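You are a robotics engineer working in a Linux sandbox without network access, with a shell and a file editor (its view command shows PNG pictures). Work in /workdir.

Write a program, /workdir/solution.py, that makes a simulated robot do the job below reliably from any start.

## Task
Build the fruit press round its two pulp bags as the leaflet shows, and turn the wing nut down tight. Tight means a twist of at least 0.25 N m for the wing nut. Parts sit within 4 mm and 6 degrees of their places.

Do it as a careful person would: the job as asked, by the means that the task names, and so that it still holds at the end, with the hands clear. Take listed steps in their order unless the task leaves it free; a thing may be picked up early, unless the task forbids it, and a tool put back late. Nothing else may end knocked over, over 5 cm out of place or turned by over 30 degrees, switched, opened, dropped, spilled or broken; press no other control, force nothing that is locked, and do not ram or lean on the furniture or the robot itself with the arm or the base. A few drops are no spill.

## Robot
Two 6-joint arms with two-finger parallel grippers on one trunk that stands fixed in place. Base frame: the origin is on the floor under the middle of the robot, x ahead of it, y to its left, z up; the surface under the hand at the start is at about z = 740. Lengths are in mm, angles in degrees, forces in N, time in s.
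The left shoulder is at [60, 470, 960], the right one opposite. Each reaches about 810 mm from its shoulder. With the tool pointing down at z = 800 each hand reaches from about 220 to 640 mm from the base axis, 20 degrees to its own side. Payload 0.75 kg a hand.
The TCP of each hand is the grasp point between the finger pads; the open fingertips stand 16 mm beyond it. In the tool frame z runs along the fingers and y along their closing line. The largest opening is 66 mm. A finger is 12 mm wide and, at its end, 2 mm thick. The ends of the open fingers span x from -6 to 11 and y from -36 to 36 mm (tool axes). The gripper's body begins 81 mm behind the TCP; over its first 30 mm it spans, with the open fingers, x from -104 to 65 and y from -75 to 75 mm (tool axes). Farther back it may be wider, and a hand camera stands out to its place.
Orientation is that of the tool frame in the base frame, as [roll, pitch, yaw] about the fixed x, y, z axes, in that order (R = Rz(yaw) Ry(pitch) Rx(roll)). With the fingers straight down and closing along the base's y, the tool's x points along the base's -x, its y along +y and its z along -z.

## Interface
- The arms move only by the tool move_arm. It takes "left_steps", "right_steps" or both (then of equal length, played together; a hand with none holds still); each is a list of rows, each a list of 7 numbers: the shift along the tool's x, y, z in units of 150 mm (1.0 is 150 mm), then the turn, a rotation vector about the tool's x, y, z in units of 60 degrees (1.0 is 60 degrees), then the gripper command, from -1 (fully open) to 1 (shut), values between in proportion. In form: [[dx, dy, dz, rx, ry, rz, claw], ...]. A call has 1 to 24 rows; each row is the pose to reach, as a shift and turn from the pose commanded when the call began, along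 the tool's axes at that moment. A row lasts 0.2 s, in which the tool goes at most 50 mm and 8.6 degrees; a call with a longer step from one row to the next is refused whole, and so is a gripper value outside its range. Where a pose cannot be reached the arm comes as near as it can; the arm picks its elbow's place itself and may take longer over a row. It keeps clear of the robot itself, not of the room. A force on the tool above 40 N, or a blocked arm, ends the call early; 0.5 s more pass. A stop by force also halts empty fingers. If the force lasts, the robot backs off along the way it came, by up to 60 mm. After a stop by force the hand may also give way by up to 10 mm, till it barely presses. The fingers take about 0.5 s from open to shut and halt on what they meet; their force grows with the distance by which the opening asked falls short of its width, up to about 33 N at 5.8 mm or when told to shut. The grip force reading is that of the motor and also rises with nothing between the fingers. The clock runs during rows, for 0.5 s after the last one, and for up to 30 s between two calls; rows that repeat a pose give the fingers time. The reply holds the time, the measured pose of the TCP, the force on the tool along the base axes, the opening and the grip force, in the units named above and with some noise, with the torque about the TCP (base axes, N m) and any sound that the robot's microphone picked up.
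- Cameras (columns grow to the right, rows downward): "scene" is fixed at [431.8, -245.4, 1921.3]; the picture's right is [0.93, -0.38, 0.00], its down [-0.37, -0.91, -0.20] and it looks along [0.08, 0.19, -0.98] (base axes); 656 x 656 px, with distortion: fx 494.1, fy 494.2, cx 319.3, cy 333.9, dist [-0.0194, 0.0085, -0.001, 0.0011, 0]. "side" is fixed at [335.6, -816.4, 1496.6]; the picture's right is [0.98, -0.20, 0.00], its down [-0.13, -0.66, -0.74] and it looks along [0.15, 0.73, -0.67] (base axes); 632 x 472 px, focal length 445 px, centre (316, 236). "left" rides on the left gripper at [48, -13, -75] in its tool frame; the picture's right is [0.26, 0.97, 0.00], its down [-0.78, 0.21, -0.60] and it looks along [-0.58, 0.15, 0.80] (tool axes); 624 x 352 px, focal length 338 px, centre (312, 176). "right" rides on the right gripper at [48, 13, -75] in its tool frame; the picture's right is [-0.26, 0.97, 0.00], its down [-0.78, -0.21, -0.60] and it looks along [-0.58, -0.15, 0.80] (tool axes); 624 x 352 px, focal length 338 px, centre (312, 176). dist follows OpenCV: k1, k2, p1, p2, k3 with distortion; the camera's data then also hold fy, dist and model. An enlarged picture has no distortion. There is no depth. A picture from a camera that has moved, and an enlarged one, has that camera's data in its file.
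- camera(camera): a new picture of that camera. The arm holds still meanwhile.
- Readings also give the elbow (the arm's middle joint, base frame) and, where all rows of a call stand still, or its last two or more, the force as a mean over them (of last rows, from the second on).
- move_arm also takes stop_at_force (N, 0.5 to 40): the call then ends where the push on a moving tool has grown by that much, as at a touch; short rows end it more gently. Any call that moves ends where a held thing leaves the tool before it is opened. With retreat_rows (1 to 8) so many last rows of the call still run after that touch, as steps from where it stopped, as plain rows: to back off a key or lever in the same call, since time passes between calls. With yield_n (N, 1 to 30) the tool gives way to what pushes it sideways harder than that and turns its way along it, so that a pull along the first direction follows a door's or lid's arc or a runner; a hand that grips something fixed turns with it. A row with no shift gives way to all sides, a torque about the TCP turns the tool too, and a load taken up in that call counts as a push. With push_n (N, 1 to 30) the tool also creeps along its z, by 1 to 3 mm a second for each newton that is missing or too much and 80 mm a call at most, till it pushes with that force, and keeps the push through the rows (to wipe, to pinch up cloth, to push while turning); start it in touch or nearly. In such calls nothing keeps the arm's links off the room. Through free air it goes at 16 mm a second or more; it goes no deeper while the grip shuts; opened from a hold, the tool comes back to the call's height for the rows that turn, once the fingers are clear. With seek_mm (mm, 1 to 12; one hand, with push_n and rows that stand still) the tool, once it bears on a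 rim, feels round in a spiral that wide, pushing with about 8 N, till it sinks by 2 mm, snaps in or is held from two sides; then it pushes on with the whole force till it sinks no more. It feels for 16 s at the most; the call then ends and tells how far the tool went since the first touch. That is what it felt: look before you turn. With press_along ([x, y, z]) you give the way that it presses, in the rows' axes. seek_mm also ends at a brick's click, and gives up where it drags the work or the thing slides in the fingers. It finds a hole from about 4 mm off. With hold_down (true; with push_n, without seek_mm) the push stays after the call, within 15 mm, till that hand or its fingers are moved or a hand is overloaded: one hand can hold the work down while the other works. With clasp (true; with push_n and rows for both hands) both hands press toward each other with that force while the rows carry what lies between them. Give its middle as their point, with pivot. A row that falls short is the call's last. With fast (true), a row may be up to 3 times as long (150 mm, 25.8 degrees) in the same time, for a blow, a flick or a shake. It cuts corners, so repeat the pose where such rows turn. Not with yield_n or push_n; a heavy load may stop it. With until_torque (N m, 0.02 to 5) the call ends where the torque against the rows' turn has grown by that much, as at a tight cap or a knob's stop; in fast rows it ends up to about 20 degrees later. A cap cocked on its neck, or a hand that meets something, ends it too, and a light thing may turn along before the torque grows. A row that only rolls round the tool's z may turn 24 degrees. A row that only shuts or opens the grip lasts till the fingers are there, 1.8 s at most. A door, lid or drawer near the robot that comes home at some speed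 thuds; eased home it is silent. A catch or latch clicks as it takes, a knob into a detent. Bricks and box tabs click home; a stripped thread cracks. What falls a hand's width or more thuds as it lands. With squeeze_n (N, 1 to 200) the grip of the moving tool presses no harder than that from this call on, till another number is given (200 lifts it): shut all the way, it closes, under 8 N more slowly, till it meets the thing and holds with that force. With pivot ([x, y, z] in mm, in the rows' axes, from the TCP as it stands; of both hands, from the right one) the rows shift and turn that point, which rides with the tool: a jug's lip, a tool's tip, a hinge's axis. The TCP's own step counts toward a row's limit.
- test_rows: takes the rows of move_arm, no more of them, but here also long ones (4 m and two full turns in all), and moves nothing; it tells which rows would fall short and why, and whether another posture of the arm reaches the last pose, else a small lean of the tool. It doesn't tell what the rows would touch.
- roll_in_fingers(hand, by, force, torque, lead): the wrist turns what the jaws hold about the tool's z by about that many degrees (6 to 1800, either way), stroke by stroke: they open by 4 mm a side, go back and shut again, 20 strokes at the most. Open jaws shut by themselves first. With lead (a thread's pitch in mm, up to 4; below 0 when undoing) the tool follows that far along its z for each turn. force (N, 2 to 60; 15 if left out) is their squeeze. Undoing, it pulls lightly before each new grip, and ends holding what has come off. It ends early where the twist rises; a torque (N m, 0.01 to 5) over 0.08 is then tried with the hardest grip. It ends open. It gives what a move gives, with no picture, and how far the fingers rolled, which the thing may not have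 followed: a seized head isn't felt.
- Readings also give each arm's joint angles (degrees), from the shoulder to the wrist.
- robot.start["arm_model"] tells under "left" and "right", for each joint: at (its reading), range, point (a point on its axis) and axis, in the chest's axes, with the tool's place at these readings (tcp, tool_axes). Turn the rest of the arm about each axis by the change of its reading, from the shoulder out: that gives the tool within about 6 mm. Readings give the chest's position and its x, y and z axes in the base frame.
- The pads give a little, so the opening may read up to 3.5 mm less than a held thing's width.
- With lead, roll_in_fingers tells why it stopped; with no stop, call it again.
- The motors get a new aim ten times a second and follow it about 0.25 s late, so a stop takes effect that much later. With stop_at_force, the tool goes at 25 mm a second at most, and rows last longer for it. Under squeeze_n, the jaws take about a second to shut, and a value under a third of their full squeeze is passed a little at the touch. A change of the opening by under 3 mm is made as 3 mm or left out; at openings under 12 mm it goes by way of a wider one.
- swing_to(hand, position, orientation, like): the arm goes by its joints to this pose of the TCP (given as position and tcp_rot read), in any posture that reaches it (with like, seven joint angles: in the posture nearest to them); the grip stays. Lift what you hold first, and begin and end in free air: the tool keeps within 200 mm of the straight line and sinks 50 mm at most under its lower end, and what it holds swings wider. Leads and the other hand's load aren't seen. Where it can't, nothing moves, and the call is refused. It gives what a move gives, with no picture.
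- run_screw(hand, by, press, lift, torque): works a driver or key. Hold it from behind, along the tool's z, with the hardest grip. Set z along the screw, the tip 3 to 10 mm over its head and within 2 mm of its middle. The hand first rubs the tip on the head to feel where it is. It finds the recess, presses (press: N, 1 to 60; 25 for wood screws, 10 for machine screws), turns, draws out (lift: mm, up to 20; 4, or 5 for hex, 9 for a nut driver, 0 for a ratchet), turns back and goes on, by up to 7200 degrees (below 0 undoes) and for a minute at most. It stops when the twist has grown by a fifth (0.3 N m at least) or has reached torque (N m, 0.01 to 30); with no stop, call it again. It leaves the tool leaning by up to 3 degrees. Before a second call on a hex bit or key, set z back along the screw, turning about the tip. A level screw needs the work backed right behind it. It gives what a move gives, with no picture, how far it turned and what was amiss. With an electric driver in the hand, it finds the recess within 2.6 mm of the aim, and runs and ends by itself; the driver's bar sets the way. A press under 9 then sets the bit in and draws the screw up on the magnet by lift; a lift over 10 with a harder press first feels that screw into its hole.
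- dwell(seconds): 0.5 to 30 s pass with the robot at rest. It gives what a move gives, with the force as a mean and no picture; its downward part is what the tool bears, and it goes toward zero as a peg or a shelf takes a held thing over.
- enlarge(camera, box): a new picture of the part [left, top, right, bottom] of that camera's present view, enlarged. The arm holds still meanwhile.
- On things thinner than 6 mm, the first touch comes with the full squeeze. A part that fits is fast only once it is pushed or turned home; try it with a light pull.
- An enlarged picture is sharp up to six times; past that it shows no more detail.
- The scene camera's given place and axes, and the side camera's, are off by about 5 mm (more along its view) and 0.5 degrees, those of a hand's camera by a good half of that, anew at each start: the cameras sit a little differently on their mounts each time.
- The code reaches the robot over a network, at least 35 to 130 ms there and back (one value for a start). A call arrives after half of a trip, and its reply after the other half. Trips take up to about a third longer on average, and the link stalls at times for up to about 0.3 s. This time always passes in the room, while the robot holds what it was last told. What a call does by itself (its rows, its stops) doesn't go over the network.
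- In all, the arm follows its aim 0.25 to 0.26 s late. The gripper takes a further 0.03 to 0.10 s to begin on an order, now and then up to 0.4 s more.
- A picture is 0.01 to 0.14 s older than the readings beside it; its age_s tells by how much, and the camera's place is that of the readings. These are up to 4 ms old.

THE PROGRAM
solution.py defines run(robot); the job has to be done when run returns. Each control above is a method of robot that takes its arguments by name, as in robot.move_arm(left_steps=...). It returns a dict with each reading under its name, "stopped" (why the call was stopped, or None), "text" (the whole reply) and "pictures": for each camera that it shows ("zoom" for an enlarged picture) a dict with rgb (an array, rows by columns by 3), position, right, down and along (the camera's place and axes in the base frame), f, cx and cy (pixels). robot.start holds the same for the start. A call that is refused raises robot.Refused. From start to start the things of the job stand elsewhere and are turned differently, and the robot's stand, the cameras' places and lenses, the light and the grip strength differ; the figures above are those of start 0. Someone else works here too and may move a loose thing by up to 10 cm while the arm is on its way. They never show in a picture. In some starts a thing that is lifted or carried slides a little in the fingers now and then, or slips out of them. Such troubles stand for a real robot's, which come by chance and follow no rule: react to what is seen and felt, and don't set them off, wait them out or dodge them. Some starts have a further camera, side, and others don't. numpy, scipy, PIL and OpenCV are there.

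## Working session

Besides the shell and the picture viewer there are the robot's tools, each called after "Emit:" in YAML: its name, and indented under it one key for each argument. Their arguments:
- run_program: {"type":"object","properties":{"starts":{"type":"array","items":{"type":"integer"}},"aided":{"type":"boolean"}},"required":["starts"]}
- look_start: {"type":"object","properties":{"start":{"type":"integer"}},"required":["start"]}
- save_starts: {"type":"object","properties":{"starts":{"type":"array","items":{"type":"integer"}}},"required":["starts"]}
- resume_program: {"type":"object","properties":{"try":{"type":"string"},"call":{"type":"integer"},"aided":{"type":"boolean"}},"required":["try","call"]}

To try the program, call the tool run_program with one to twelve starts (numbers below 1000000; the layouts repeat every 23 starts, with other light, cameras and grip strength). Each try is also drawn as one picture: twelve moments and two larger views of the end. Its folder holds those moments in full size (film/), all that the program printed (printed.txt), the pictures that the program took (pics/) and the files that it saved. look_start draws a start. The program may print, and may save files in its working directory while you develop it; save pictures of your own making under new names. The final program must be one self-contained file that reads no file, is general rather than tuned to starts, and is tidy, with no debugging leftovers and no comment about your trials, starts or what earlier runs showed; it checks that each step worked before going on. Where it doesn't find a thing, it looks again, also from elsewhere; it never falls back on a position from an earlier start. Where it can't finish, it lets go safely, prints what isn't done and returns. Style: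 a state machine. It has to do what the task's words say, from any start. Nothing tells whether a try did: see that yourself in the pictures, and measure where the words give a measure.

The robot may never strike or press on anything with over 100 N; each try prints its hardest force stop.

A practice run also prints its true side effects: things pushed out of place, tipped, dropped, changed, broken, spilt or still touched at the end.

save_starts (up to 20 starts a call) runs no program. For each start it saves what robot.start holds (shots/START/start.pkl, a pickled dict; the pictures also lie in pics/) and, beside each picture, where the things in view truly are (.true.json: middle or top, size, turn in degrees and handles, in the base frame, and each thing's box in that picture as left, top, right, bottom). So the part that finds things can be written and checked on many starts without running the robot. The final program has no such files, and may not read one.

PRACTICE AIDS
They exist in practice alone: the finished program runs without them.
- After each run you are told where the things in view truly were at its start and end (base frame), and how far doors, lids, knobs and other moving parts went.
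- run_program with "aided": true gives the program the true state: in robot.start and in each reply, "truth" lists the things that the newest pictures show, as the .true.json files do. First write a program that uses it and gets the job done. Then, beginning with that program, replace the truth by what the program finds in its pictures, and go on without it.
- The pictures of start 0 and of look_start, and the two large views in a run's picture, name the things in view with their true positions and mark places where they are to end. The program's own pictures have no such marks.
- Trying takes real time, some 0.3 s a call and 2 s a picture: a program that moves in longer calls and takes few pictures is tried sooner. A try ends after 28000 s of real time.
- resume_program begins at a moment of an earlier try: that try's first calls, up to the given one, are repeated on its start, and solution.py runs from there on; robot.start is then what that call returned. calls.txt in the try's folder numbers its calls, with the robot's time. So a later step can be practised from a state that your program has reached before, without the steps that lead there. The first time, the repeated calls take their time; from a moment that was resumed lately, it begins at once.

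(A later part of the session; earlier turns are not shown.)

View /workdir/runs/003_start0/film.png

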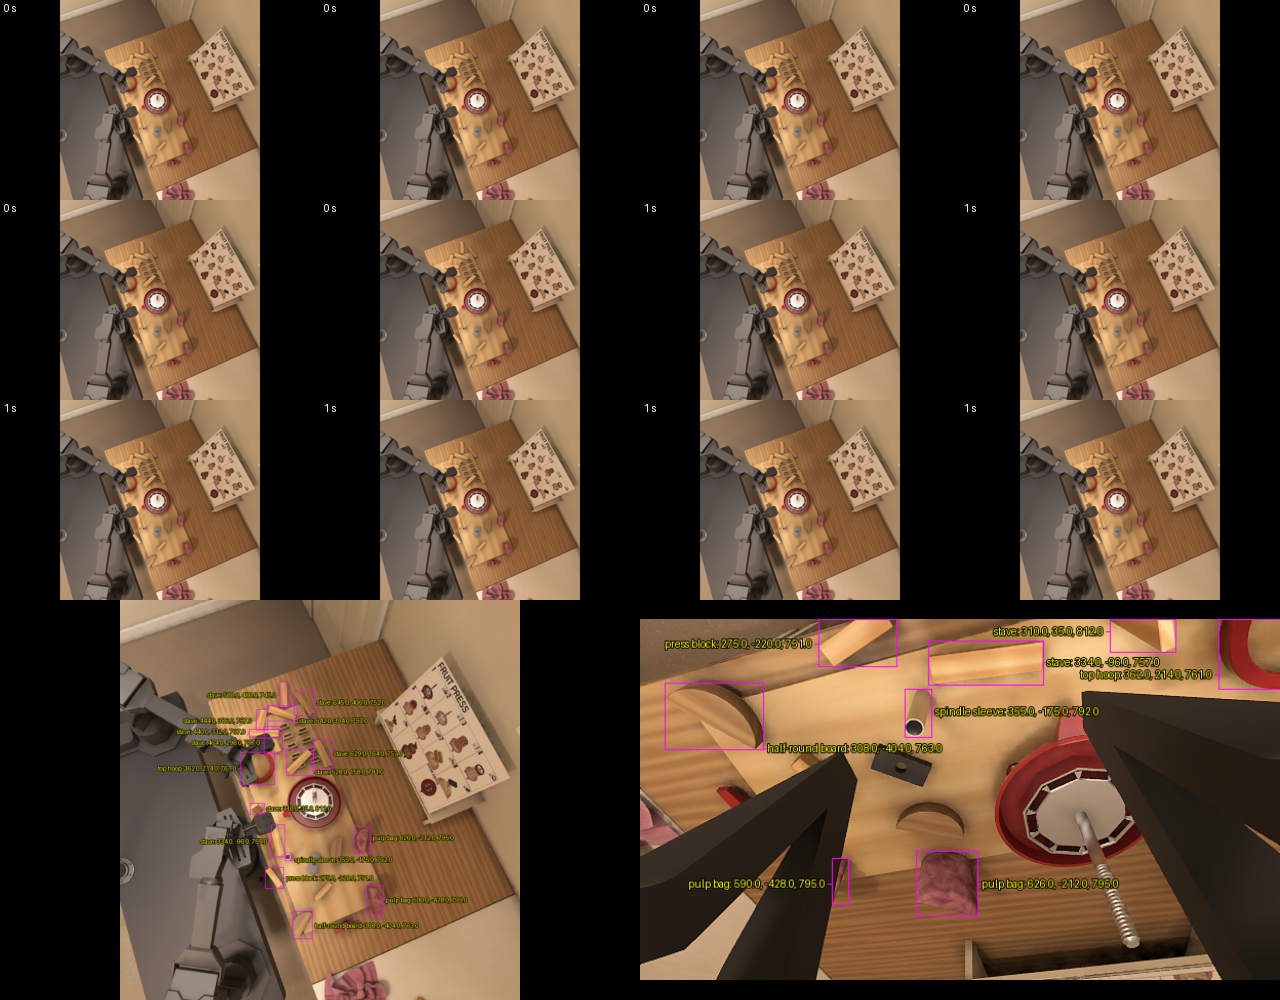

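```bash
cd /workdir; mkdir -p tmp; cat > tools_mont.py <<'E'
import sys, cv2, numpy as np
def montage(files, cols, out, scale=1.0, label=True):
    ims=[cv2.imread(f) if isinstance(f,str) else f for f in files]
    if scale!=1: ims=[cv2.resize(i,None,fx=scale,fy=scale,interpolation=cv2.INTER_AREA if scale<1 else cv2.INTER_CUBIC) for i in ims]
    h=max(i.shape[0] for i in ims); w=max(i.shape[1] for i in ims)
    rows=(len(ims)+cols-1)//cols
    M=np.zeros((rows*h,cols*w,3),np.uint8)
    for k,i in enumerate(ims):
        r,c=divmod(k,cols); M[r*h:r*h+i.shape[0],c*w:c*w+i.shape[1]]=i
        if label and isinstance(files[k],str):
            p=files[k].split('/'); t=(p[-3][-9:]+' ' if len(p)>2 else '')+p[-1][:-4]
            cv2.putText(M,t,(c*w+3,r*h+14),0,0.45,(0,255,0),1)
    cv2.imwrite(out,M)
if __name__=='__main__':
    montage(sys.argv[4:],int(sys.argv[2]),sys.argv[1],float(sys.argv[3]))
E
P=runs/003_start0/pics
python3 tools_mont.py tmp/a.png 2 1 $P/001_zoom.png $P/011_zoom.png
python3 tools_mont.py tmp/b.png 2 1 $P/002_zoom.png $P/003_zoom.png $P/004_zoom.png $P/005_zoom.png
```

```text
(no output)
```

View /workdir/tmp/a.png

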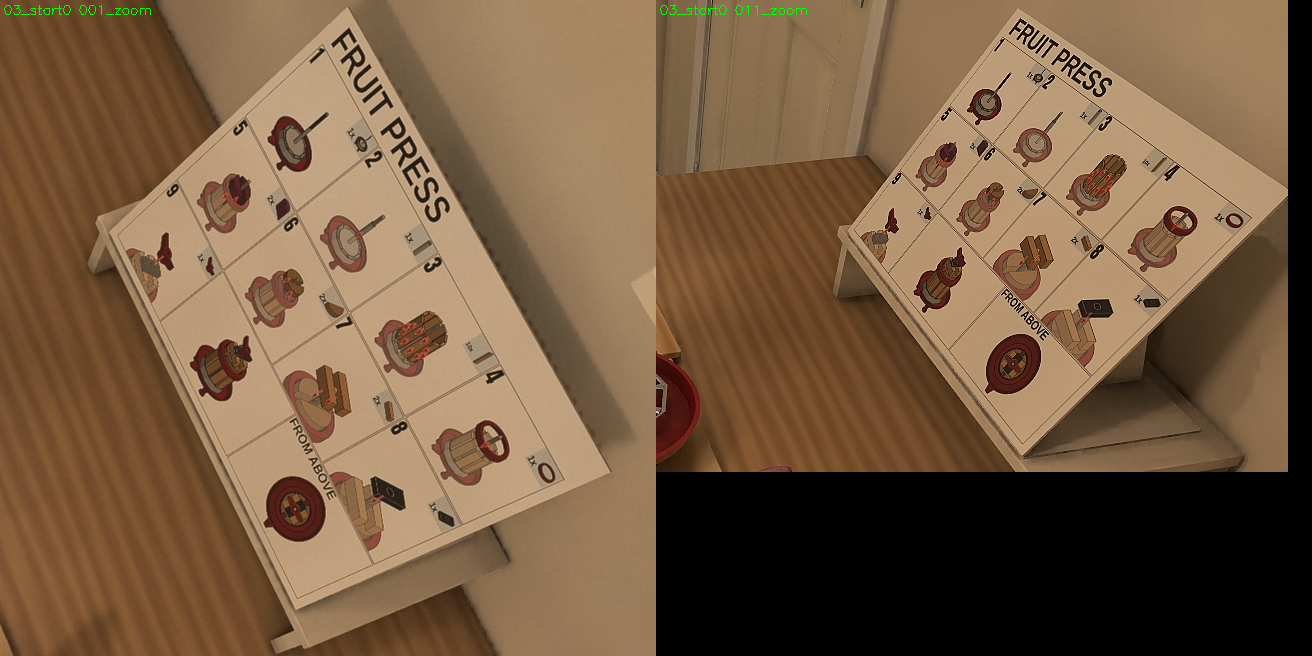

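View /workdir/tmp/b.png

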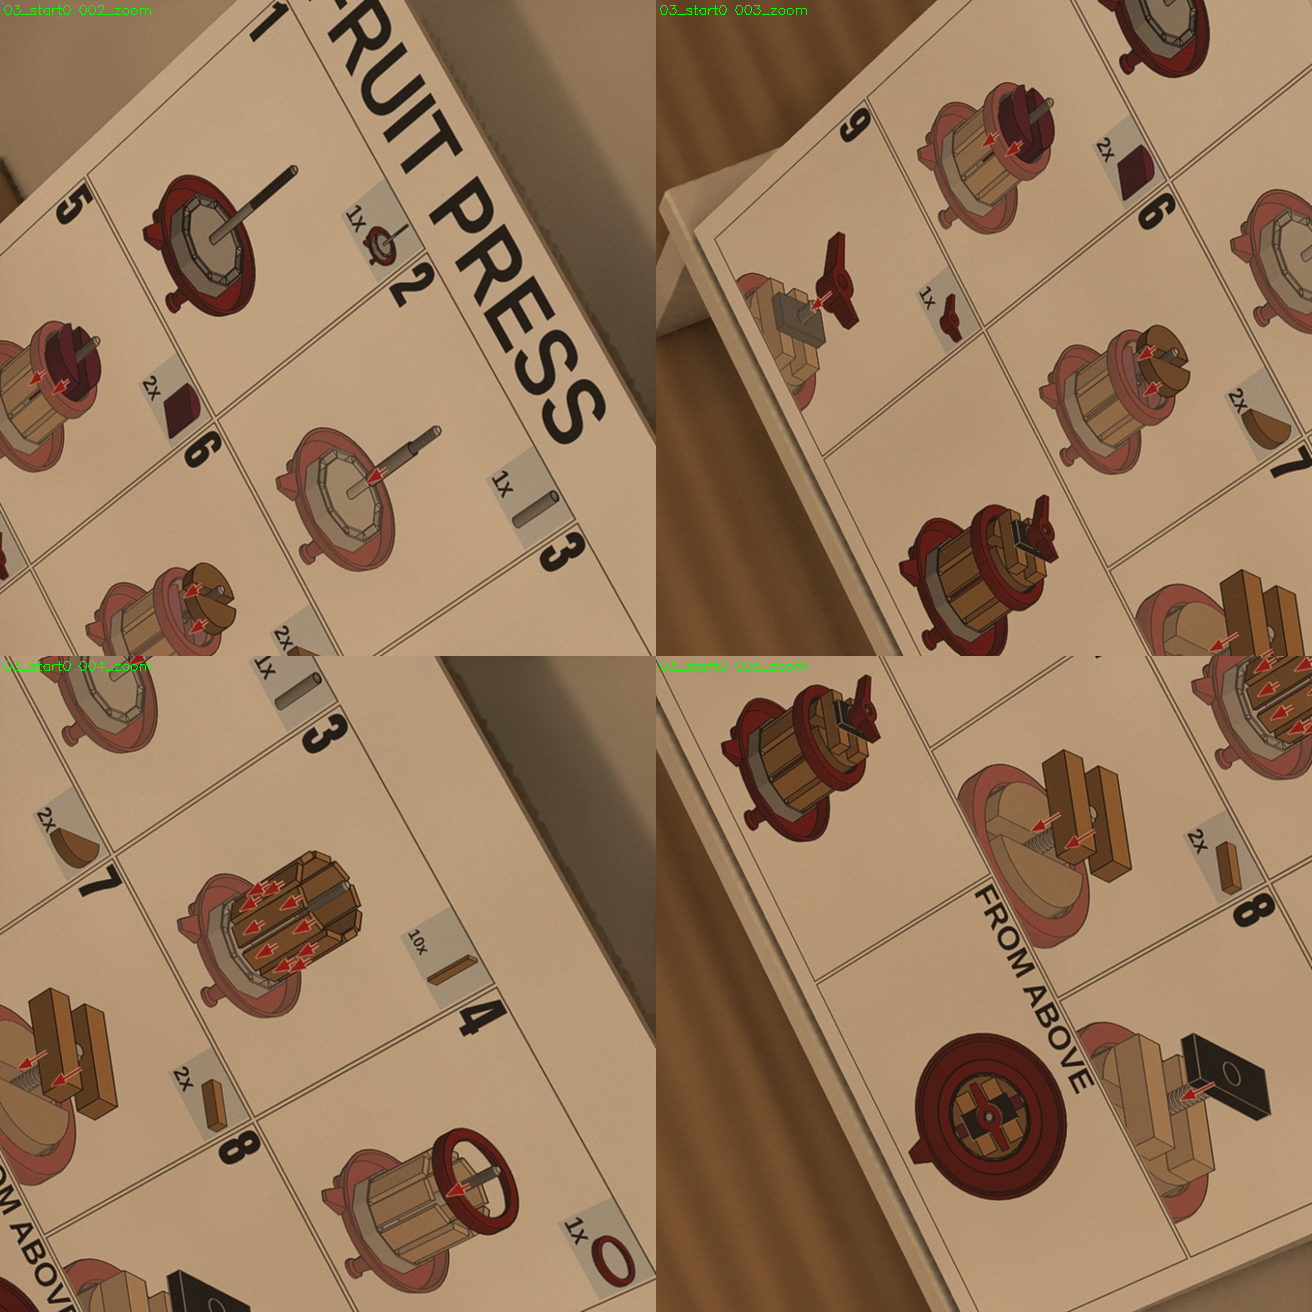

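```bash
cd /workdir; P=runs/003_start0/pics
python3 tools_mont.py tmp/a.png 2 1 $P/007_zoom.png $P/008_zoom.png $P/009_zoom.png $P/010_zoom.png
python3 tools_mont.py tmp/b.png 2 1 $P/012_zoom.png $P/013_zoom.png $P/014_zoom.png $P/016_zoom.png
```

```text
(no output)
```

View /workdir/tmp/a.png

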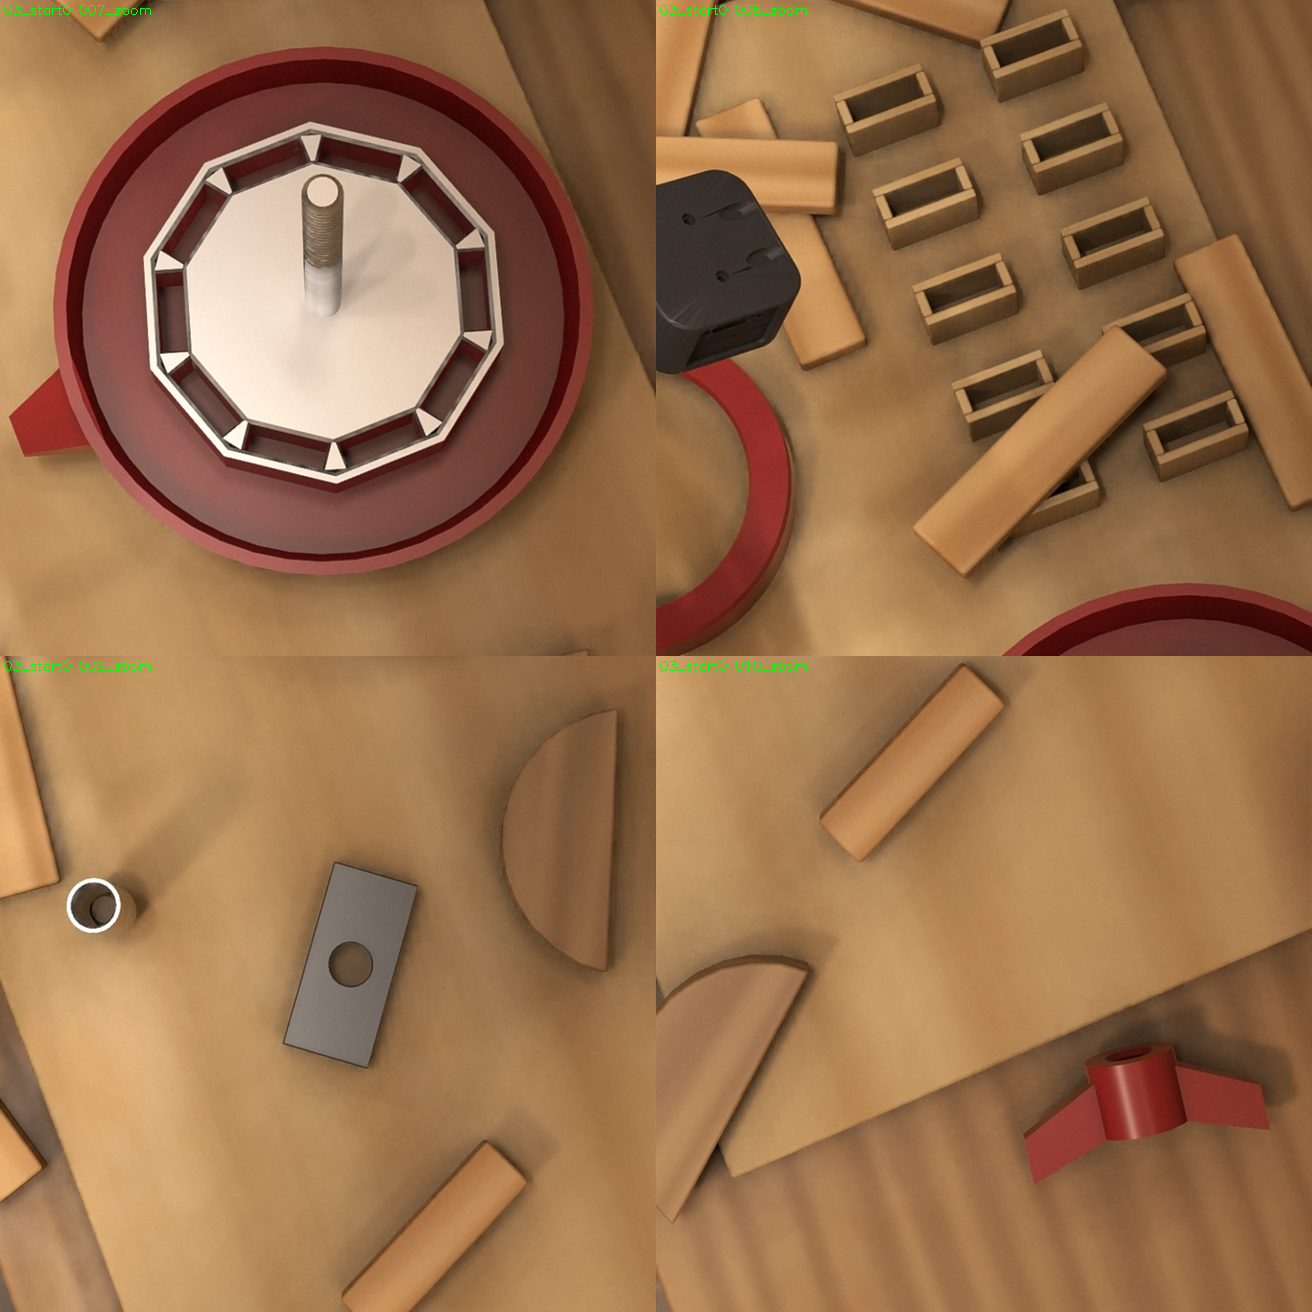

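View /workdir/tmp/b.png

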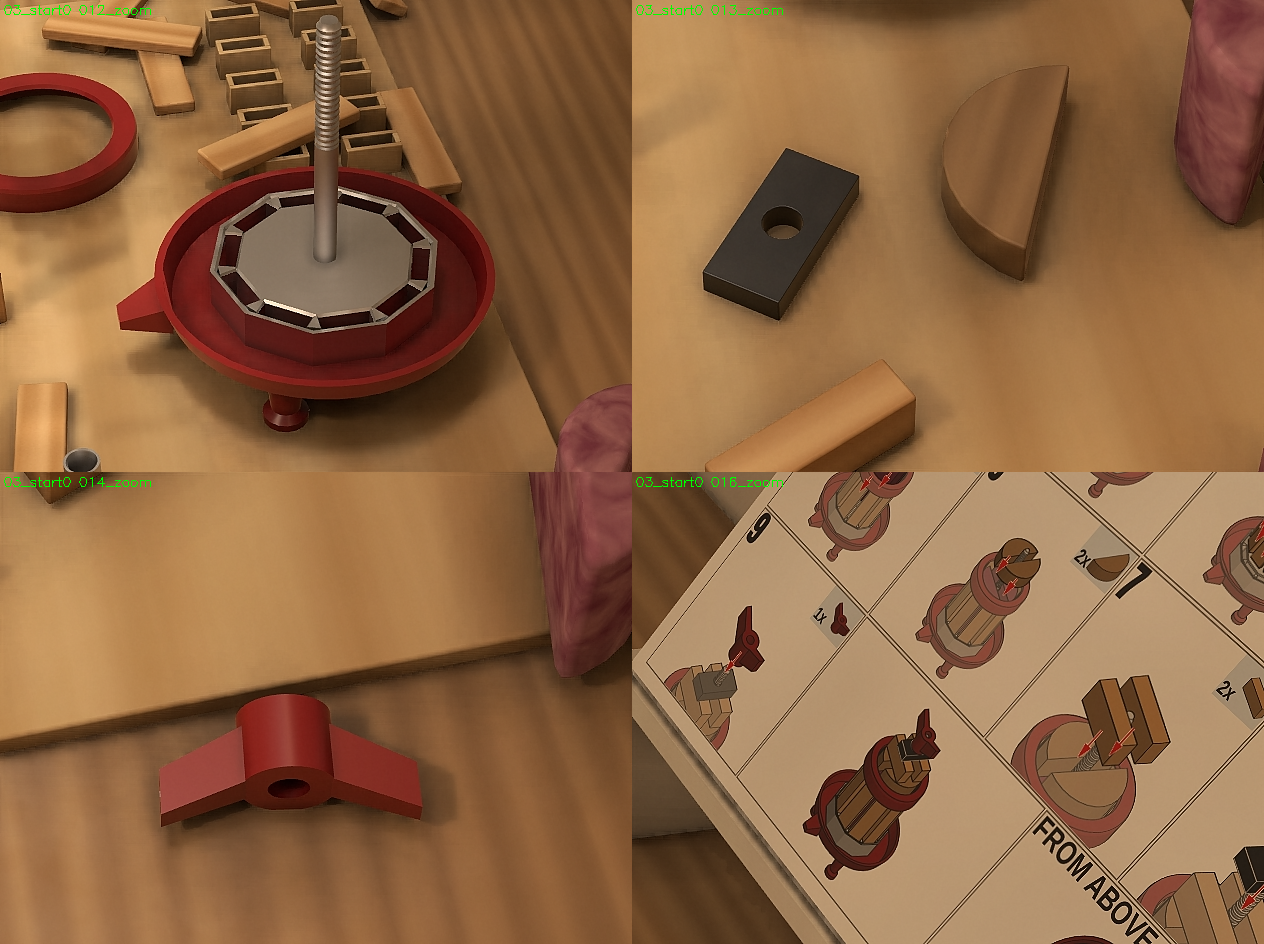

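```bash
cd /workdir; python3 - <<'E'
import pickle, json, cv2, numpy as np
from tools_mont import montage
for s in range(40):
    st=pickle.load(open(f'shots/{s}/start.pkl','rb'))
    p=st['pictures']['scene']
    print(s, list(st['pictures']), p['position'], p['along'], p['f'], p['rgb'].shape, st['left_position'], st['right_position'], st['chest position'])
E
```

```text
0 ['scene', 'right', 'left', 'side'] [ 431.8 -245.4 1921.3] [ 0.0777  0.1894 -0.9788] 494.1 (656, 656, 3) [334.3, 112.7, 1004.9] [268.8, -104.0, 1073.5] [-0.0, -0.1, 960.0]
1 ['scene', 'right', 'left', 'side'] [ 408.4 -151.2 1961.8] [ 0.0796  0.174  -0.9815] 521.1 (656, 656, 3) [321.8, 146.7, 1034.7] [309.5, -170.9, 1105.7] [-0.1, -0.0, 960.0]
2 ['scene', 'right', 'left', 'side'] [ 226.7  246.1 1846.7] [ 0.2412 -0.2608 -0.9348] 581.0 (656, 656, 3) [282.0, 62.3, 1064.6] [349.0, -229.3, 1069.9] [-0.0, -0.0, 960.1]
3 ['scene', 'right', 'left', 'side'] [ 377.2   21.5 1918.9] [ 0.1286  0.0413 -0.9908] 535.1 (656, 656, 3) [329.7, 125.7, 1036.8] [274.8, -88.6, 1081.3] [-0.0, -0.1, 960.0]
4 ['scene', 'right', 'left', 'side'] [ 482.9  276.1 1875.3] [ 0.0363 -0.2096 -0.9771] 522.3 (656, 656, 3) [338.3, 98.9, 1042.7] [268.5, -104.5, 1066.2] [0.1, -0.1, 960.1]
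5 ['scene', 'right', 'left', 'side'] [ 410.9 -247.4 1889.6] [ 0.1279  0.1574 -0.9792] 574.3 (656, 656, 3) [343.8, 78.4, 1033.4] [295.8, -192.9, 1131.9] [-0.0, -0.0, 960.1]
6 ['scene', 'right', 'left', 'side'] [ 393.2  362.7 1827.5] [ 0.0933 -0.2946 -0.9511] 524.8 (656, 656, 3) [345.2, 68.9, 1004.0] [343.0, -237.9, 1041.9] [0.0, 0.1, 959.9]
7 ['scene', 'right', 'left', 'side'] [ 429.   163.3 1897.5] [ 0.0453 -0.1    -0.994 ] 524.4 (656, 656, 3) [328.3, 129.7, 1004.8] [324.5, -137.8, 1005.4] [0.2, 0.1, 960.0]
8 ['scene', 'right', 'left', 'side'] [ 451.8 -145.7 1899.5] [ 0.0906  0.1985 -0.9759] 558.9 (656, 656, 3) [325.0, 137.6, 1030.1] [264.3, -116.4, 1072.5] [-0.0, 0.1, 960.1]
9 ['scene', 'right', 'left', 'side'] [ 385.7 -207.8 1948. ] [ 0.1508  0.1468 -0.9776] 485.4 (656, 656, 3) [273.2, 94.5, 1084.8] [324.9, -137.4, 1038.6] [-0.2, -0.2, 960.0]
10 ['scene', 'right', 'left', 'side'] [ 384.4  220.8 1943.7] [ 0.0849 -0.1859 -0.9789] 581.7 (656, 656, 3) [281.1, 67.8, 1045.3] [315.7, -158.5, 1093.3] [-0.1, 0.0, 960.0]
11 ['scene', 'right', 'left', 'side'] [ 420.2 -221.6 1893.9] [ 0.0989  0.1544 -0.9831] 590.4 (656, 656, 3) [344.3, 74.4, 1004.3] [321.8, -144.8, 1048.7] [-0.1, -0.0, 960.1]
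12 ['scene', 'right', 'left', 'side'] [ 469.9   53.7 1906.7] [ 0.0453 -0.0494 -0.9978] 493.1 (656, 656, 3) [273.7, 91.3, 1075.9] [313.7, -162.9, 1106.2] [-0.0, -0.0, 960.0]
13 ['scene', 'right', 'left', 'side'] [ 417.2  248.2 1944.6] [ 0.1004 -0.1388 -0.9852] 584.1 (656, 656, 3) [307.8, 174.7, 1059.6] [340.3, -91.1, 1004.2] [-0.1, 0.0, 959.9]
14 ['scene', 'right', 'left', 'side'] [ 439.3  226.2 1917.3] [ 0.0501 -0.1123 -0.9924] 540.0 (656, 656, 3) [319.4, 152.5, 1063.4] [333.6, -114.6, 1004.8] [0.0, -0.2, 960.0]
15 ['scene', 'right', 'left', 'side'] [ 432.5  427.9 1860.1] [ 0.0606 -0.2944 -0.9537] 554.4 (656, 656, 3) [332.1, 118.9, 1004.7] [325.2, -137.3, 1061.5] [0.0, -0.0, 960.0]
16 ['scene', 'right', 'left', 'side'] [ 358.  -321.3 1836. ] [ 0.1905  0.2598 -0.9467] 575.9 (656, 656, 3) [323.5, 141.3, 1005.4] [303.9, -179.5, 1096.9] [0.2, -0.0, 960.1]
17 ['scene', 'right', 'left', 'side'] [ 290.7  467.4 2167.9] [ 0.1393 -0.3245 -0.9356] 755.9 (656, 656, 3) [332.0, 118.6, 1004.9] [301.6, -183.8, 1106.6] [0.0, 0.0, 960.1]
18 ['scene', 'right', 'left', 'side'] [ 433.5 -319.8 1872.5] [ 0.0927  0.2539 -0.9628] 577.2 (656, 656, 3) [339.6, 95.2, 1004.5] [329.6, -125.8, 1004.4] [-0.0, -0.1, 960.0]
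19 ['scene', 'right', 'left', 'side'] [ 445.8 -349.1 1854.8] [ 0.0492  0.263  -0.9635] 519.9 (656, 656, 3) [344.1, 76.4, 1003.9] [341.0, -240.0, 1063.2] [0.0, 0.0, 960.0]
20 ['scene', 'right', 'left', 'side'] [ 415.5  -97.  1917.3] [ 0.1448  0.1144 -0.9828] 547.7 (656, 656, 3) [266.0, 112.6, 1072.9] [272.2, -94.8, 1078.4] [0.1, -0.1, 959.9]
21 ['scene', 'right', 'left', 'side'] [ 126.5  468.  2185.6] [ 0.2464 -0.2763 -0.9289] 820.8 (656, 656, 3) [376.9, 178.9, 1004.9] [334.9, -109.3, 1004.6] [-0.1, -0.0, 960.1]
22 ['scene', 'right', 'left', 'side'] [ 415.7 -175.8 1864.7] [ 0.0966  0.2046 -0.9741] 551.0 (656, 656, 3) [304.0, 180.4, 1102.1] [321.2, -144.3, 1005.2] [-0.0, 0.1, 960.0]
23 ['scene', 'right', 'left', 'side'] [ 326.7 -328.1 1882.6] [ 0.1266  0.262  -0.9567] 533.3 (656, 656, 3) [314.9, 161.4, 1064.2] [326.4, -132.2, 1005.5] [-0.1, -0.1, 960.1]
24 ['scene', 'right', 'left', 'side'] [ 395.   -28.3 1975.8] [ 0.1118  0.0936 -0.9893] 548.7 (656, 656, 3) [335.4, 110.4, 1005.2] [304.5, -180.2, 1093.7] [0.0, -0.1, 960.0]
25 ['scene', 'right', 'left', 'side'] [ 390.6 -298.7 1851.5] [ 0.1629  0.2241 -0.9609] 605.0 (656, 656, 3) [347.7, 54.1, 1003.9] [314.7, -159.8, 1081.7] [0.1, -0.0, 959.9]
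26 ['scene', 'right', 'left', 'side'] [ 403.9  -78.5 1902.6] [ 0.1036  0.1504 -0.9832] 574.6 (656, 656, 3) [323.9, 140.0, 1035.2] [331.7, -119.5, 1004.8] [-0.1, 0.0, 960.0]
27 ['scene', 'right', 'left', 'side'] [ 442.5 -172.6 1898.7] [ 0.0938  0.1458 -0.9849] 579.8 (656, 656, 3) [338.2, 101.0, 1048.1] [325.7, -133.4, 1050.9] [0.1, 0.0, 960.0]
28 ['scene', 'right', 'left', 'side'] [ 308.3 -405.4 2197. ] [ 0.1462  0.2273 -0.9628] 722.9 (656, 656, 3) [345.0, 71.1, 1003.6] [407.0, -357.9, 1067.1] [0.1, 0.0, 959.9]
29 ['scene', 'right', 'left', 'side'] [ 439.4  179.2 1882.2] [ 0.0545 -0.1492 -0.9873] 517.1 (656, 656, 3) [282.1, 59.8, 1082.2] [443.3, -334.0, 1045.0] [-0.2, 0.1, 960.0]
30 ['scene', 'right', 'left', 'side'] [ 466.5 -387.7 1835.7] [ 0.146   0.2908 -0.9456] 528.9 (656, 656, 3) [340.0, 93.5, 1004.2] [269.9, -102.1, 1071.9] [-0.1, 0.1, 959.9]
31 ['scene', 'right', 'left', 'side'] [ 449.3  508.5 1869.1] [ 0.052  -0.2762 -0.9597] 549.0 (656, 656, 3) [307.9, 173.6, 1105.0] [278.0, -76.8, 1078.1] [-0.0, 0.0, 960.0]
32 ['scene', 'right', 'left', 'side'] [ 446.3  343.1 1928.9] [ 0.0517 -0.2441 -0.9684] 574.5 (656, 656, 3) [335.1, 111.9, 1026.9] [390.2, -216.8, 1005.7] [-0.0, 0.0, 960.2]
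33 ['scene', 'right', 'left', 'side'] [ 415.3  -34.2 1973.5] [ 0.0757  0.0029 -0.9971] 560.4 (656, 656, 3) [337.1, 105.0, 1004.7] [350.1, -227.7, 1058.7] [-0.0, -0.0, 960.0]
34 ['scene', 'right', 'left', 'side'] [ 316.4   74.7 1898. ] [ 0.2133 -0.0916 -0.9727] 603.0 (656, 656, 3) [344.2, 74.8, 1003.9] [377.7, -175.5, 1005.4] [-0.1, -0.0, 960.0]
35 ['scene', 'right', 'left', 'side'] [ 449.6   42.4 1906.8] [ 0.089  -0.0134 -0.9959] 554.0 (656, 656, 3) [265.6, 113.3, 1087.5] [312.6, -164.7, 1063.3] [0.1, -0.1, 959.8]
36 ['scene', 'right', 'left', 'side'] [ 467.7  302.2 1941.4] [ 0.0498 -0.1422 -0.9886] 561.4 (656, 656, 3) [322.8, 143.8, 1060.8] [334.8, -110.8, 1005.0] [-0.1, -0.2, 960.0]
37 ['scene', 'right', 'left', 'side'] [ 403.7  262.1 1909.3] [ 0.0785 -0.1481 -0.9858] 543.4 (656, 656, 3) [315.8, 158.5, 1050.9] [333.4, -114.5, 1005.1] [0.2, 0.0, 960.0]
38 ['scene', 'right', 'left', 'side'] [ 389.7  229.6 1915.9] [ 0.0756 -0.1887 -0.9791] 537.5 (656, 656, 3) [337.7, 102.2, 1004.4] [320.4, -147.6, 1005.7] [-0.1, -0.0, 960.1]
39 ['scene', 'right', 'left', 'side'] [ 455.2 -148.2 1884.5] [ 0.0953  0.1224 -0.9879] 464.9 (656, 656, 3) [326.9, 133.5, 1035.8] [321.2, -144.6, 1004.9] [0.2, -0.0, 960.0]
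```

```bash
cd /workdir; python3 - <<'E'
import json
for s in range(23):
    t=json.load(open(f'shots/{s}/pics/000_scene.true.json'))['things']
    print('--',s,len(t))
    st=[x for x in t if x['name']=='stave']
    print('  staves:',' '.join('(%d,%d,z%d-%d,t%d)'%(*x['centre'][:2],*x['foot_top_z'],x['tilt']) for x in st))
    print('  ',' '.join('%s(%d,%d,z%d-%d,t%d)'%(x['name'],*x['centre'][:2],*x['foot_top_z'],x['tilt']) for x in t if x['name']!='stave'))
E
```

```text
-- 0 16
  staves: (629,164,z752-762,t90) (310,35,z752-872,t0) (580,480,z740-750,t90) (464,298,z752-762,t90) (334,-96,z752-762,t90) (645,406,z740-764,t90) (528,158,z776-786,t90) (440,332,z762-772,t90) (444,386,z752-762,t90) (542,394,z752-762,t90)
   spindle sleeve(355,-175,z752-832,t0) top hoop(362,214,z752-771,t0) pulp bag(626,-212,z752-838,t0) half-round board(308,-404,z752-774,t0) press block(275,-220,z740-762,t90) pulp bag(590,-428,z752-838,t0)
-- 1 16
  staves: (633,531,z740-750,t90) (419,357,z752-872,t0) (637,383,z753-852,t41) (381,76,z752-762,t90) (490,400,z762-772,t90) (681,326,z752-762,t90) (679,174,z752-762,t90) (379,348,z752-762,t90) (585,431,z752-762,t90) (496,429,z752-762,t90)
   spindle sleeve(405,-125,z752-832,t0) top hoop(444,234,z752-771,t0) pulp bag(677,-175,z752-838,t0) half-round board(560,-165,z752-774,t0) press block(694,-264,z739-784,t15) pulp bag(540,-446,z734-787,t90)
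-- 2 16
  staves: (625,398,z752-762,t90) (507,401,z752-872,t0) (594,446,z740-765,t96) (508,113,z752-762,t90) (363,22,z752-762,t90) (718,302,z740-750,t90) (351,327,z752-762,t90) (694,188,z740-750,t90) (585,328,z751-852,t38) (430,378,z752-762,t90)
   spindle sleeve(355,-175,z752-832,t0) top hoop(387,208,z752-771,t0) pulp bag(648,-275,z738-848,t15) half-round board(458,-199,z752-774,t0) press block(322,-213,z752-776,t0) pulp bag(335,-281,z752-838,t0)
-- 3 16
  staves: (685,263,z740-763,t96) (559,264,z776-786,t90) (600,472,z752-762,t90) (332,161,z752-762,t90) (427,433,z752-762,t90) (535,592,z740-750,t90) (462,538,z740-766,t98) (690,329,z740-763,t96) (523,464,z752-872,t0) (334,99,z752-762,t90)
   spindle sleeve(355,-75,z752-832,t0) top hoop(347,305,z752-771,t0) pulp bag(647,-117,z738-849,t15) half-round board(497,-101,z752-774,t0) press block(645,-240,z740-784,t15) pulp bag(554,-287,z752-838,t0)
-- 4 16
  staves: (601,107,z752-762,t90) (296,111,z740-765,t90) (525,217,z752-872,t0) (432,168,z752-762,t90) (340,135,z752-762,t90) (697,421,z740-750,t90) (644,86,z740-860,t0) (584,422,z740-770,t100) (561,150,z752-872,t0) (708,298,z740-750,t90)
   spindle sleeve(355,-175,z752-832,t0) top hoop(388,308,z752-771,t0) pulp bag(624,-213,z752-838,t0) half-round board(325,-51,z752-774,t0) press block(322,-119,z752-776,t0) pulp bag(696,-335,z740-779,t90)
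-- 5 16
  staves: (532,369,z740-770,t97) (633,406,z740-774,t100) (575,323,z752-762,t90) (448,278,z752-762,t90) (374,-9,z752-762,t90) (580,147,z776-786,t90) (446,359,z742-772,t99) (394,56,z752-762,t90) (656,358,z740-775,t80) (525,65,z752-762,t90)
   spindle sleeve(405,-225,z752-832,t0) top hoop(445,180,z752-771,t0) pulp bag(662,-282,z752-838,t0) half-round board(560,-265,z752-774,t0) press block(496,-232,z752-776,t0) pulp bag(699,-444,z738-848,t14)
-- 6 16
  staves: (397,127,z752-872,t0) (455,110,z752-762,t90) (516,403,z752-762,t90) (496,233,z752-872,t0) (340,22,z752-762,t90) (626,111,z752-872,t0) (513,180,z752-872,t4) (315,106,z752-762,t90) (454,379,z752-762,t90) (714,390,z740-750,t90)
   spindle sleeve(355,-175,z752-832,t0) top hoop(395,230,z752-771,t0) pulp bag(595,-215,z752-838,t0) half-round board(510,-215,z752-774,t0) press block(367,-235,z752-776,t0) pulp bag(607,-378,z752-838,t0)
-- 7 16
  staves: (619,362,z752-776,t90) (525,284,z752-872,t0) (489,110,z752-762,t90) (459,398,z752-762,t90) (356,64,z752-762,t90) (598,118,z752-762,t90) (389,113,z752-762,t90) (700,326,z740-750,t90) (654,421,z740-768,t97) (639,259,z740-771,t86)
   spindle sleeve(355,-175,z752-832,t0) top hoop(393,258,z752-771,t0) pulp bag(619,-228,z752-838,t0) half-round board(497,-230,z752-774,t0) press block(430,-215,z752-776,t0) pulp bag(695,-369,z740-779,t90)
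-- 8 16
  staves: (491,516,z740-772,t81) (360,194,z752-762,t90) (407,430,z752-872,t0) (587,261,z776-786,t90) (589,434,z751-850,t39) (625,447,z752-762,t90) (452,458,z752-762,t90) (631,531,z740-750,t90) (619,-53,z752-762,t90) (528,592,z740-770,t90)
   spindle sleeve(355,-75,z752-832,t0) top hoop(395,330,z752-771,t0) pulp bag(607,-134,z752-838,t0) half-round board(455,-147,z752-774,t0) press block(321,26,z752-776,t0) pulp bag(652,-234,z738-846,t13)
-- 9 16
  staves: (598,493,z740-750,t90) (398,447,z740-750,t90) (435,197,z771-781,t90) (538,396,z752-872,t0) (357,86,z752-762,t90) (638,386,z740-773,t101) (485,364,z752-762,t90) (521,116,z752-762,t90) (565,326,z752-872,t0) (408,357,z752-762,t90)
   spindle sleeve(355,-175,z752-832,t0) top hoop(395,230,z752-771,t0) pulp bag(672,-156,z724-801,t90) half-round board(510,-215,z752-774,t0) press block(570,-286,z752-776,t0) pulp bag(604,-439,z752-838,t0)
-- 10 16
  staves: (410,370,z752-762,t90) (378,114,z752-762,t90) (332,9,z752-762,t90) (480,233,z752-872,t0) (487,122,z752-762,t90) (528,471,z740-750,t90) (683,153,z740-763,t96) (709,341,z740-750,t90) (643,418,z740-764,t90) (483,332,z752-762,t90)
   spindle sleeve(355,-175,z752-832,t0) top hoop(350,227,z752-771,t0) pulp bag(583,-280,z752-838,t0) half-round board(510,-215,z752-774,t0) press block(438,-232,z752-776,t0) pulp bag(553,-513,z740-779,t90)
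-- 11 16
  staves: (611,269,z752-872,t0) (369,340,z752-762,t90) (359,-17,z752-762,t90) (420,118,z752-762,t90) (521,356,z752-872,t0) (432,345,z752-872,t0) (658,330,z739-790,t109) (558,356,z752-782,t90) (627,383,z746-772,t95) (486,405,z752-762,t90)
   spindle sleeve(355,-175,z752-832,t0) top hoop(395,230,z752-771,t0) pulp bag(553,-204,z752-838,t0) half-round board(516,-464,z740-780,t29) press block(408,-177,z752-776,t0) pulp bag(587,-352,z752-838,t0)
-- 12 16
  staves: (421,158,z752-762,t90) (617,132,z752-872,t0) (333,87,z752-762,t90) (552,408,z752-872,t0) (529,163,z776-786,t90) (587,406,z752-872,t0) (480,303,z762-772,t90) (477,335,z752-762,t90) (543,361,z752-872,t0) (364,-28,z752-762,t90)
   spindle sleeve(355,-175,z752-832,t0) top hoop(350,301,z752-771,t0) pulp bag(604,-351,z752-838,t0) half-round board(510,-215,z752-774,t0) press block(344,-380,z752-776,t0) pulp bag(410,-308,z752-838,t0)
-- 13 16
  staves: (682,258,z752-872,t0) (392,169,z752-762,t90) (480,272,z771-781,t90) (617,493,z752-762,t90) (443,451,z752-762,t90) (549,592,z740-770,t90) (663,442,z757-843,t50) (588,256,z776-786,t90) (489,212,z752-762,t90) (529,452,z752-762,t90)
   spindle sleeve(405,-75,z752-832,t0) top hoop(445,330,z752-771,t0) pulp bag(657,-137,z752-838,t0) half-round board(410,-362,z740-778,t24) press block(373,21,z752-776,t0) pulp bag(499,-227,z752-838,t0)
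-- 14 16
  staves: (560,543,z740-766,t97) (332,288,z752-762,t90) (427,344,z752-777,t96) (721,348,z740-750,t90) (363,21,z752-762,t90) (462,330,z752-762,t90) (654,428,z740-750,t90) (475,260,z751-791,t75) (634,229,z752-762,t90) (340,202,z752-762,t90)
   spindle sleeve(355,-75,z752-832,t0) top hoop(337,396,z752-771,t0) pulp bag(629,-164,z752-838,t0) half-round board(510,-115,z752-774,t0) press block(402,-204,z752-776,t0) pulp bag(631,-291,z752-838,t0)
-- 15 16
  staves: (530,332,z776-786,t90) (456,430,z740-777,t99) (706,341,z740-750,t90) (540,111,z752-762,t90) (482,208,z762-772,t90) (476,230,z752-762,t90) (651,160,z740-762,t90) (450,340,z752-762,t90) (512,491,z740-750,t90) (622,212,z752-872,t0)
   spindle sleeve(355,-175,z752-832,t0) top hoop(344,222,z752-771,t0) pulp bag(446,-257,z752-838,t0) half-round board(510,-215,z752-774,t0) press block(337,-122,z752-776,t0) pulp bag(634,-380,z752-838,t0)
-- 16 16
  staves: (433,329,z752-762,t90) (704,229,z740-750,t90) (362,-12,z752-762,t90) (728,350,z740-750,t90) (371,71,z752-762,t90) (704,180,z740-750,t90) (477,125,z752-762,t90) (472,389,z752-762,t90) (584,363,z752-762,t90) (330,24,z752-762,t90)
   spindle sleeve(355,-175,z752-832,t0) top hoop(356,209,z752-771,t0) pulp bag(606,-232,z752-838,t0) half-round board(510,-215,z752-774,t0) press block(545,-380,z752-776,t0) pulp bag(686,-291,z740-779,t90)
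-- 17 16
  staves: (545,312,z752-872,t0) (348,58,z752-762,t90) (530,247,z776-786,t90) (400,177,z751-800,t109) (641,206,z740-767,t90) (476,120,z752-762,t90) (620,420,z740-771,t99) (455,331,z752-762,t90) (336,106,z752-762,t90) (644,368,z740-860,t0)
   spindle sleeve(355,-175,z752-832,t0) top hoop(395,230,z752-771,t0) pulp bag(647,-193,z738-849,t15) half-round board(518,-248,z752-774,t0) press block(340,-107,z752-776,t0) pulp bag(620,-342,z752-838,t0)
-- 18 16
  staves: (405,366,z752-762,t90) (597,81,z750-779,t97) (622,119,z752-762,t90) (516,302,z752-782,t90) (396,-149,z752-762,t90) (572,417,z740-860,t0) (522,127,z752-793,t85) (536,376,z752-762,t90) (631,177,z752-872,t0) (337,85,z752-762,t90)
   spindle sleeve(355,-175,z752-832,t0) top hoop(395,230,z752-771,t0) pulp bag(595,-215,z752-838,t0) half-round board(510,-215,z752-774,t0) press block(394,-243,z752-776,t0) pulp bag(618,-404,z752-838,t0)
-- 19 16
  staves: (521,419,z740-860,t0) (494,390,z752-762,t90) (456,113,z752-762,t90) (575,258,z752-872,t0) (377,349,z752-762,t90) (476,344,z752-872,t0) (619,385,z752-762,t90) (313,112,z752-762,t90) (520,169,z753-873,t0) (484,192,z752-872,t0)
   spindle sleeve(355,-175,z752-832,t0) top hoop(365,234,z752-771,t0) pulp bag(624,-233,z752-838,t0) half-round board(495,-282,z752-774,t0) press block(315,18,z752-776,t0) pulp bag(689,-359,z739-792,t95)
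-- 20 16
  staves: (522,181,z752-762,t90) (504,443,z752-762,t90) (408,80,z752-762,t90) (621,170,z752-872,t0) (505,389,z752-762,t90) (482,437,z762-772,t90) (473,180,z752-872,t0) (594,395,z752-872,t0) (575,539,z740-770,t90) (376,98,z752-762,t90)
   spindle sleeve(405,-125,z752-832,t0) top hoop(445,280,z752-771,t0) pulp bag(675,-150,z752-838,t0) half-round board(560,-165,z752-774,t0) press block(378,-55,z752-776,t0) pulp bag(643,-324,z752-838,t0)
-- 21 16
  staves: (429,218,z752-762,t90) (720,425,z740-750,t90) (362,201,z752-762,t90) (327,63,z752-762,t90) (551,554,z740-764,t97) (729,288,z740-750,t90) (657,470,z750-763,t92) (600,525,z740-769,t98) (483,238,z752-762,t90) (467,491,z752-762,t90)
   spindle sleeve(355,-75,z752-832,t0) top hoop(384,366,z752-771,t0) pulp bag(626,-125,z752-838,t0) half-round board(492,-116,z752-774,t0) press block(339,-19,z752-776,t0) pulp bag(628,-268,z752-838,t0)
-- 22 16
  staves: (496,477,z752-762,t90) (518,435,z751-853,t41) (551,210,z752-762,t90) (387,221,z752-762,t90) (339,211,z752-762,t90) (645,446,z740-763,t90) (570,517,z740-772,t98) (563,351,z752-872,t0) (529,275,z752-782,t90) (426,251,z752-872,t0)
   spindle sleeve(355,-75,z752-832,t0) top hoop(370,395,z752-771,t0) pulp bag(595,-115,z752-838,t0) half-round board(510,-115,z752-774,t0) press block(316,-198,z752-776,t0) pulp bag(623,-321,z752-838,t0)
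```

```bash
cd /workdir; cat > dev.py <<'E'
import pickle, json, cv2, numpy as np
from tools_mont import montage
def start(s): return pickle.load(open(f'/workdir/shots/{s}/start.pkl','rb'))
def truth(s): return json.load(open(f'/workdir/shots/{s}/pics/000_scene.true.json'))['things']
def proj(p,X):
    X=np.asarray(X,float); d=X-np.asarray(p['position'])
    x=d@np.asarray(p['right']); y=d@np.asarray(p['down']); z=d@np.asarray(p['along'])
    x=x/z; y=y/z
    if 'dist' in p:
        k1,k2,p1,p2,k3=p['dist']; r2=x*x+y*y; g=1+k1*r2+k2*r2*r2+k3*r2**3
        x,y=x*g+2*p1*x*y+p2*(r2+2*x*x), y*g+p1*(r2+2*y*y)+2*p2*x*y
    return np.stack([p['f']*x+p['cx'],p.get('fy',p['f'])*y+p['cy']],-1)
def top(p,z=757,x0=200,x1=820,y0=-620,y1=680,res=1.0):
    xs=np.arange(x1,x0,-res); ys=np.arange(y1,y0,-res)
    X,Y=np.meshgrid(xs,ys,indexing='ij')
    uv=proj(p,np.stack([X,Y,np.full_like(X,z)],-1)).astype(np.float32)
    return cv2.remap(p['rgb'][...,::-1].copy(),uv[...,0]-.5,uv[...,1]-.5,cv2.INTER_CUBIC)
def loadpic(path):
    p=json.load(open(path[:-4]+'.json'))
    for k in ('position','right','down','along','dist'):
        if k in p: p[k]=np.array(p[k],float)
    p['rgb']=cv2.imread(path)[...,::-1].copy()
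    return p
E
python3 - <<'E'
from dev import *
for k in range(2):
    ims=[]
    for s in range(k*12,min(23,k*12+12)):
        im=top(start(s)['pictures']['scene'],res=2.0); cv2.putText(im,str(s),(5,20),0,0.7,(0,255,0),2); ims.append(im)
    montage(ims,3,f'tmp/top{k}.png')
E
```

```text
(no output)
```

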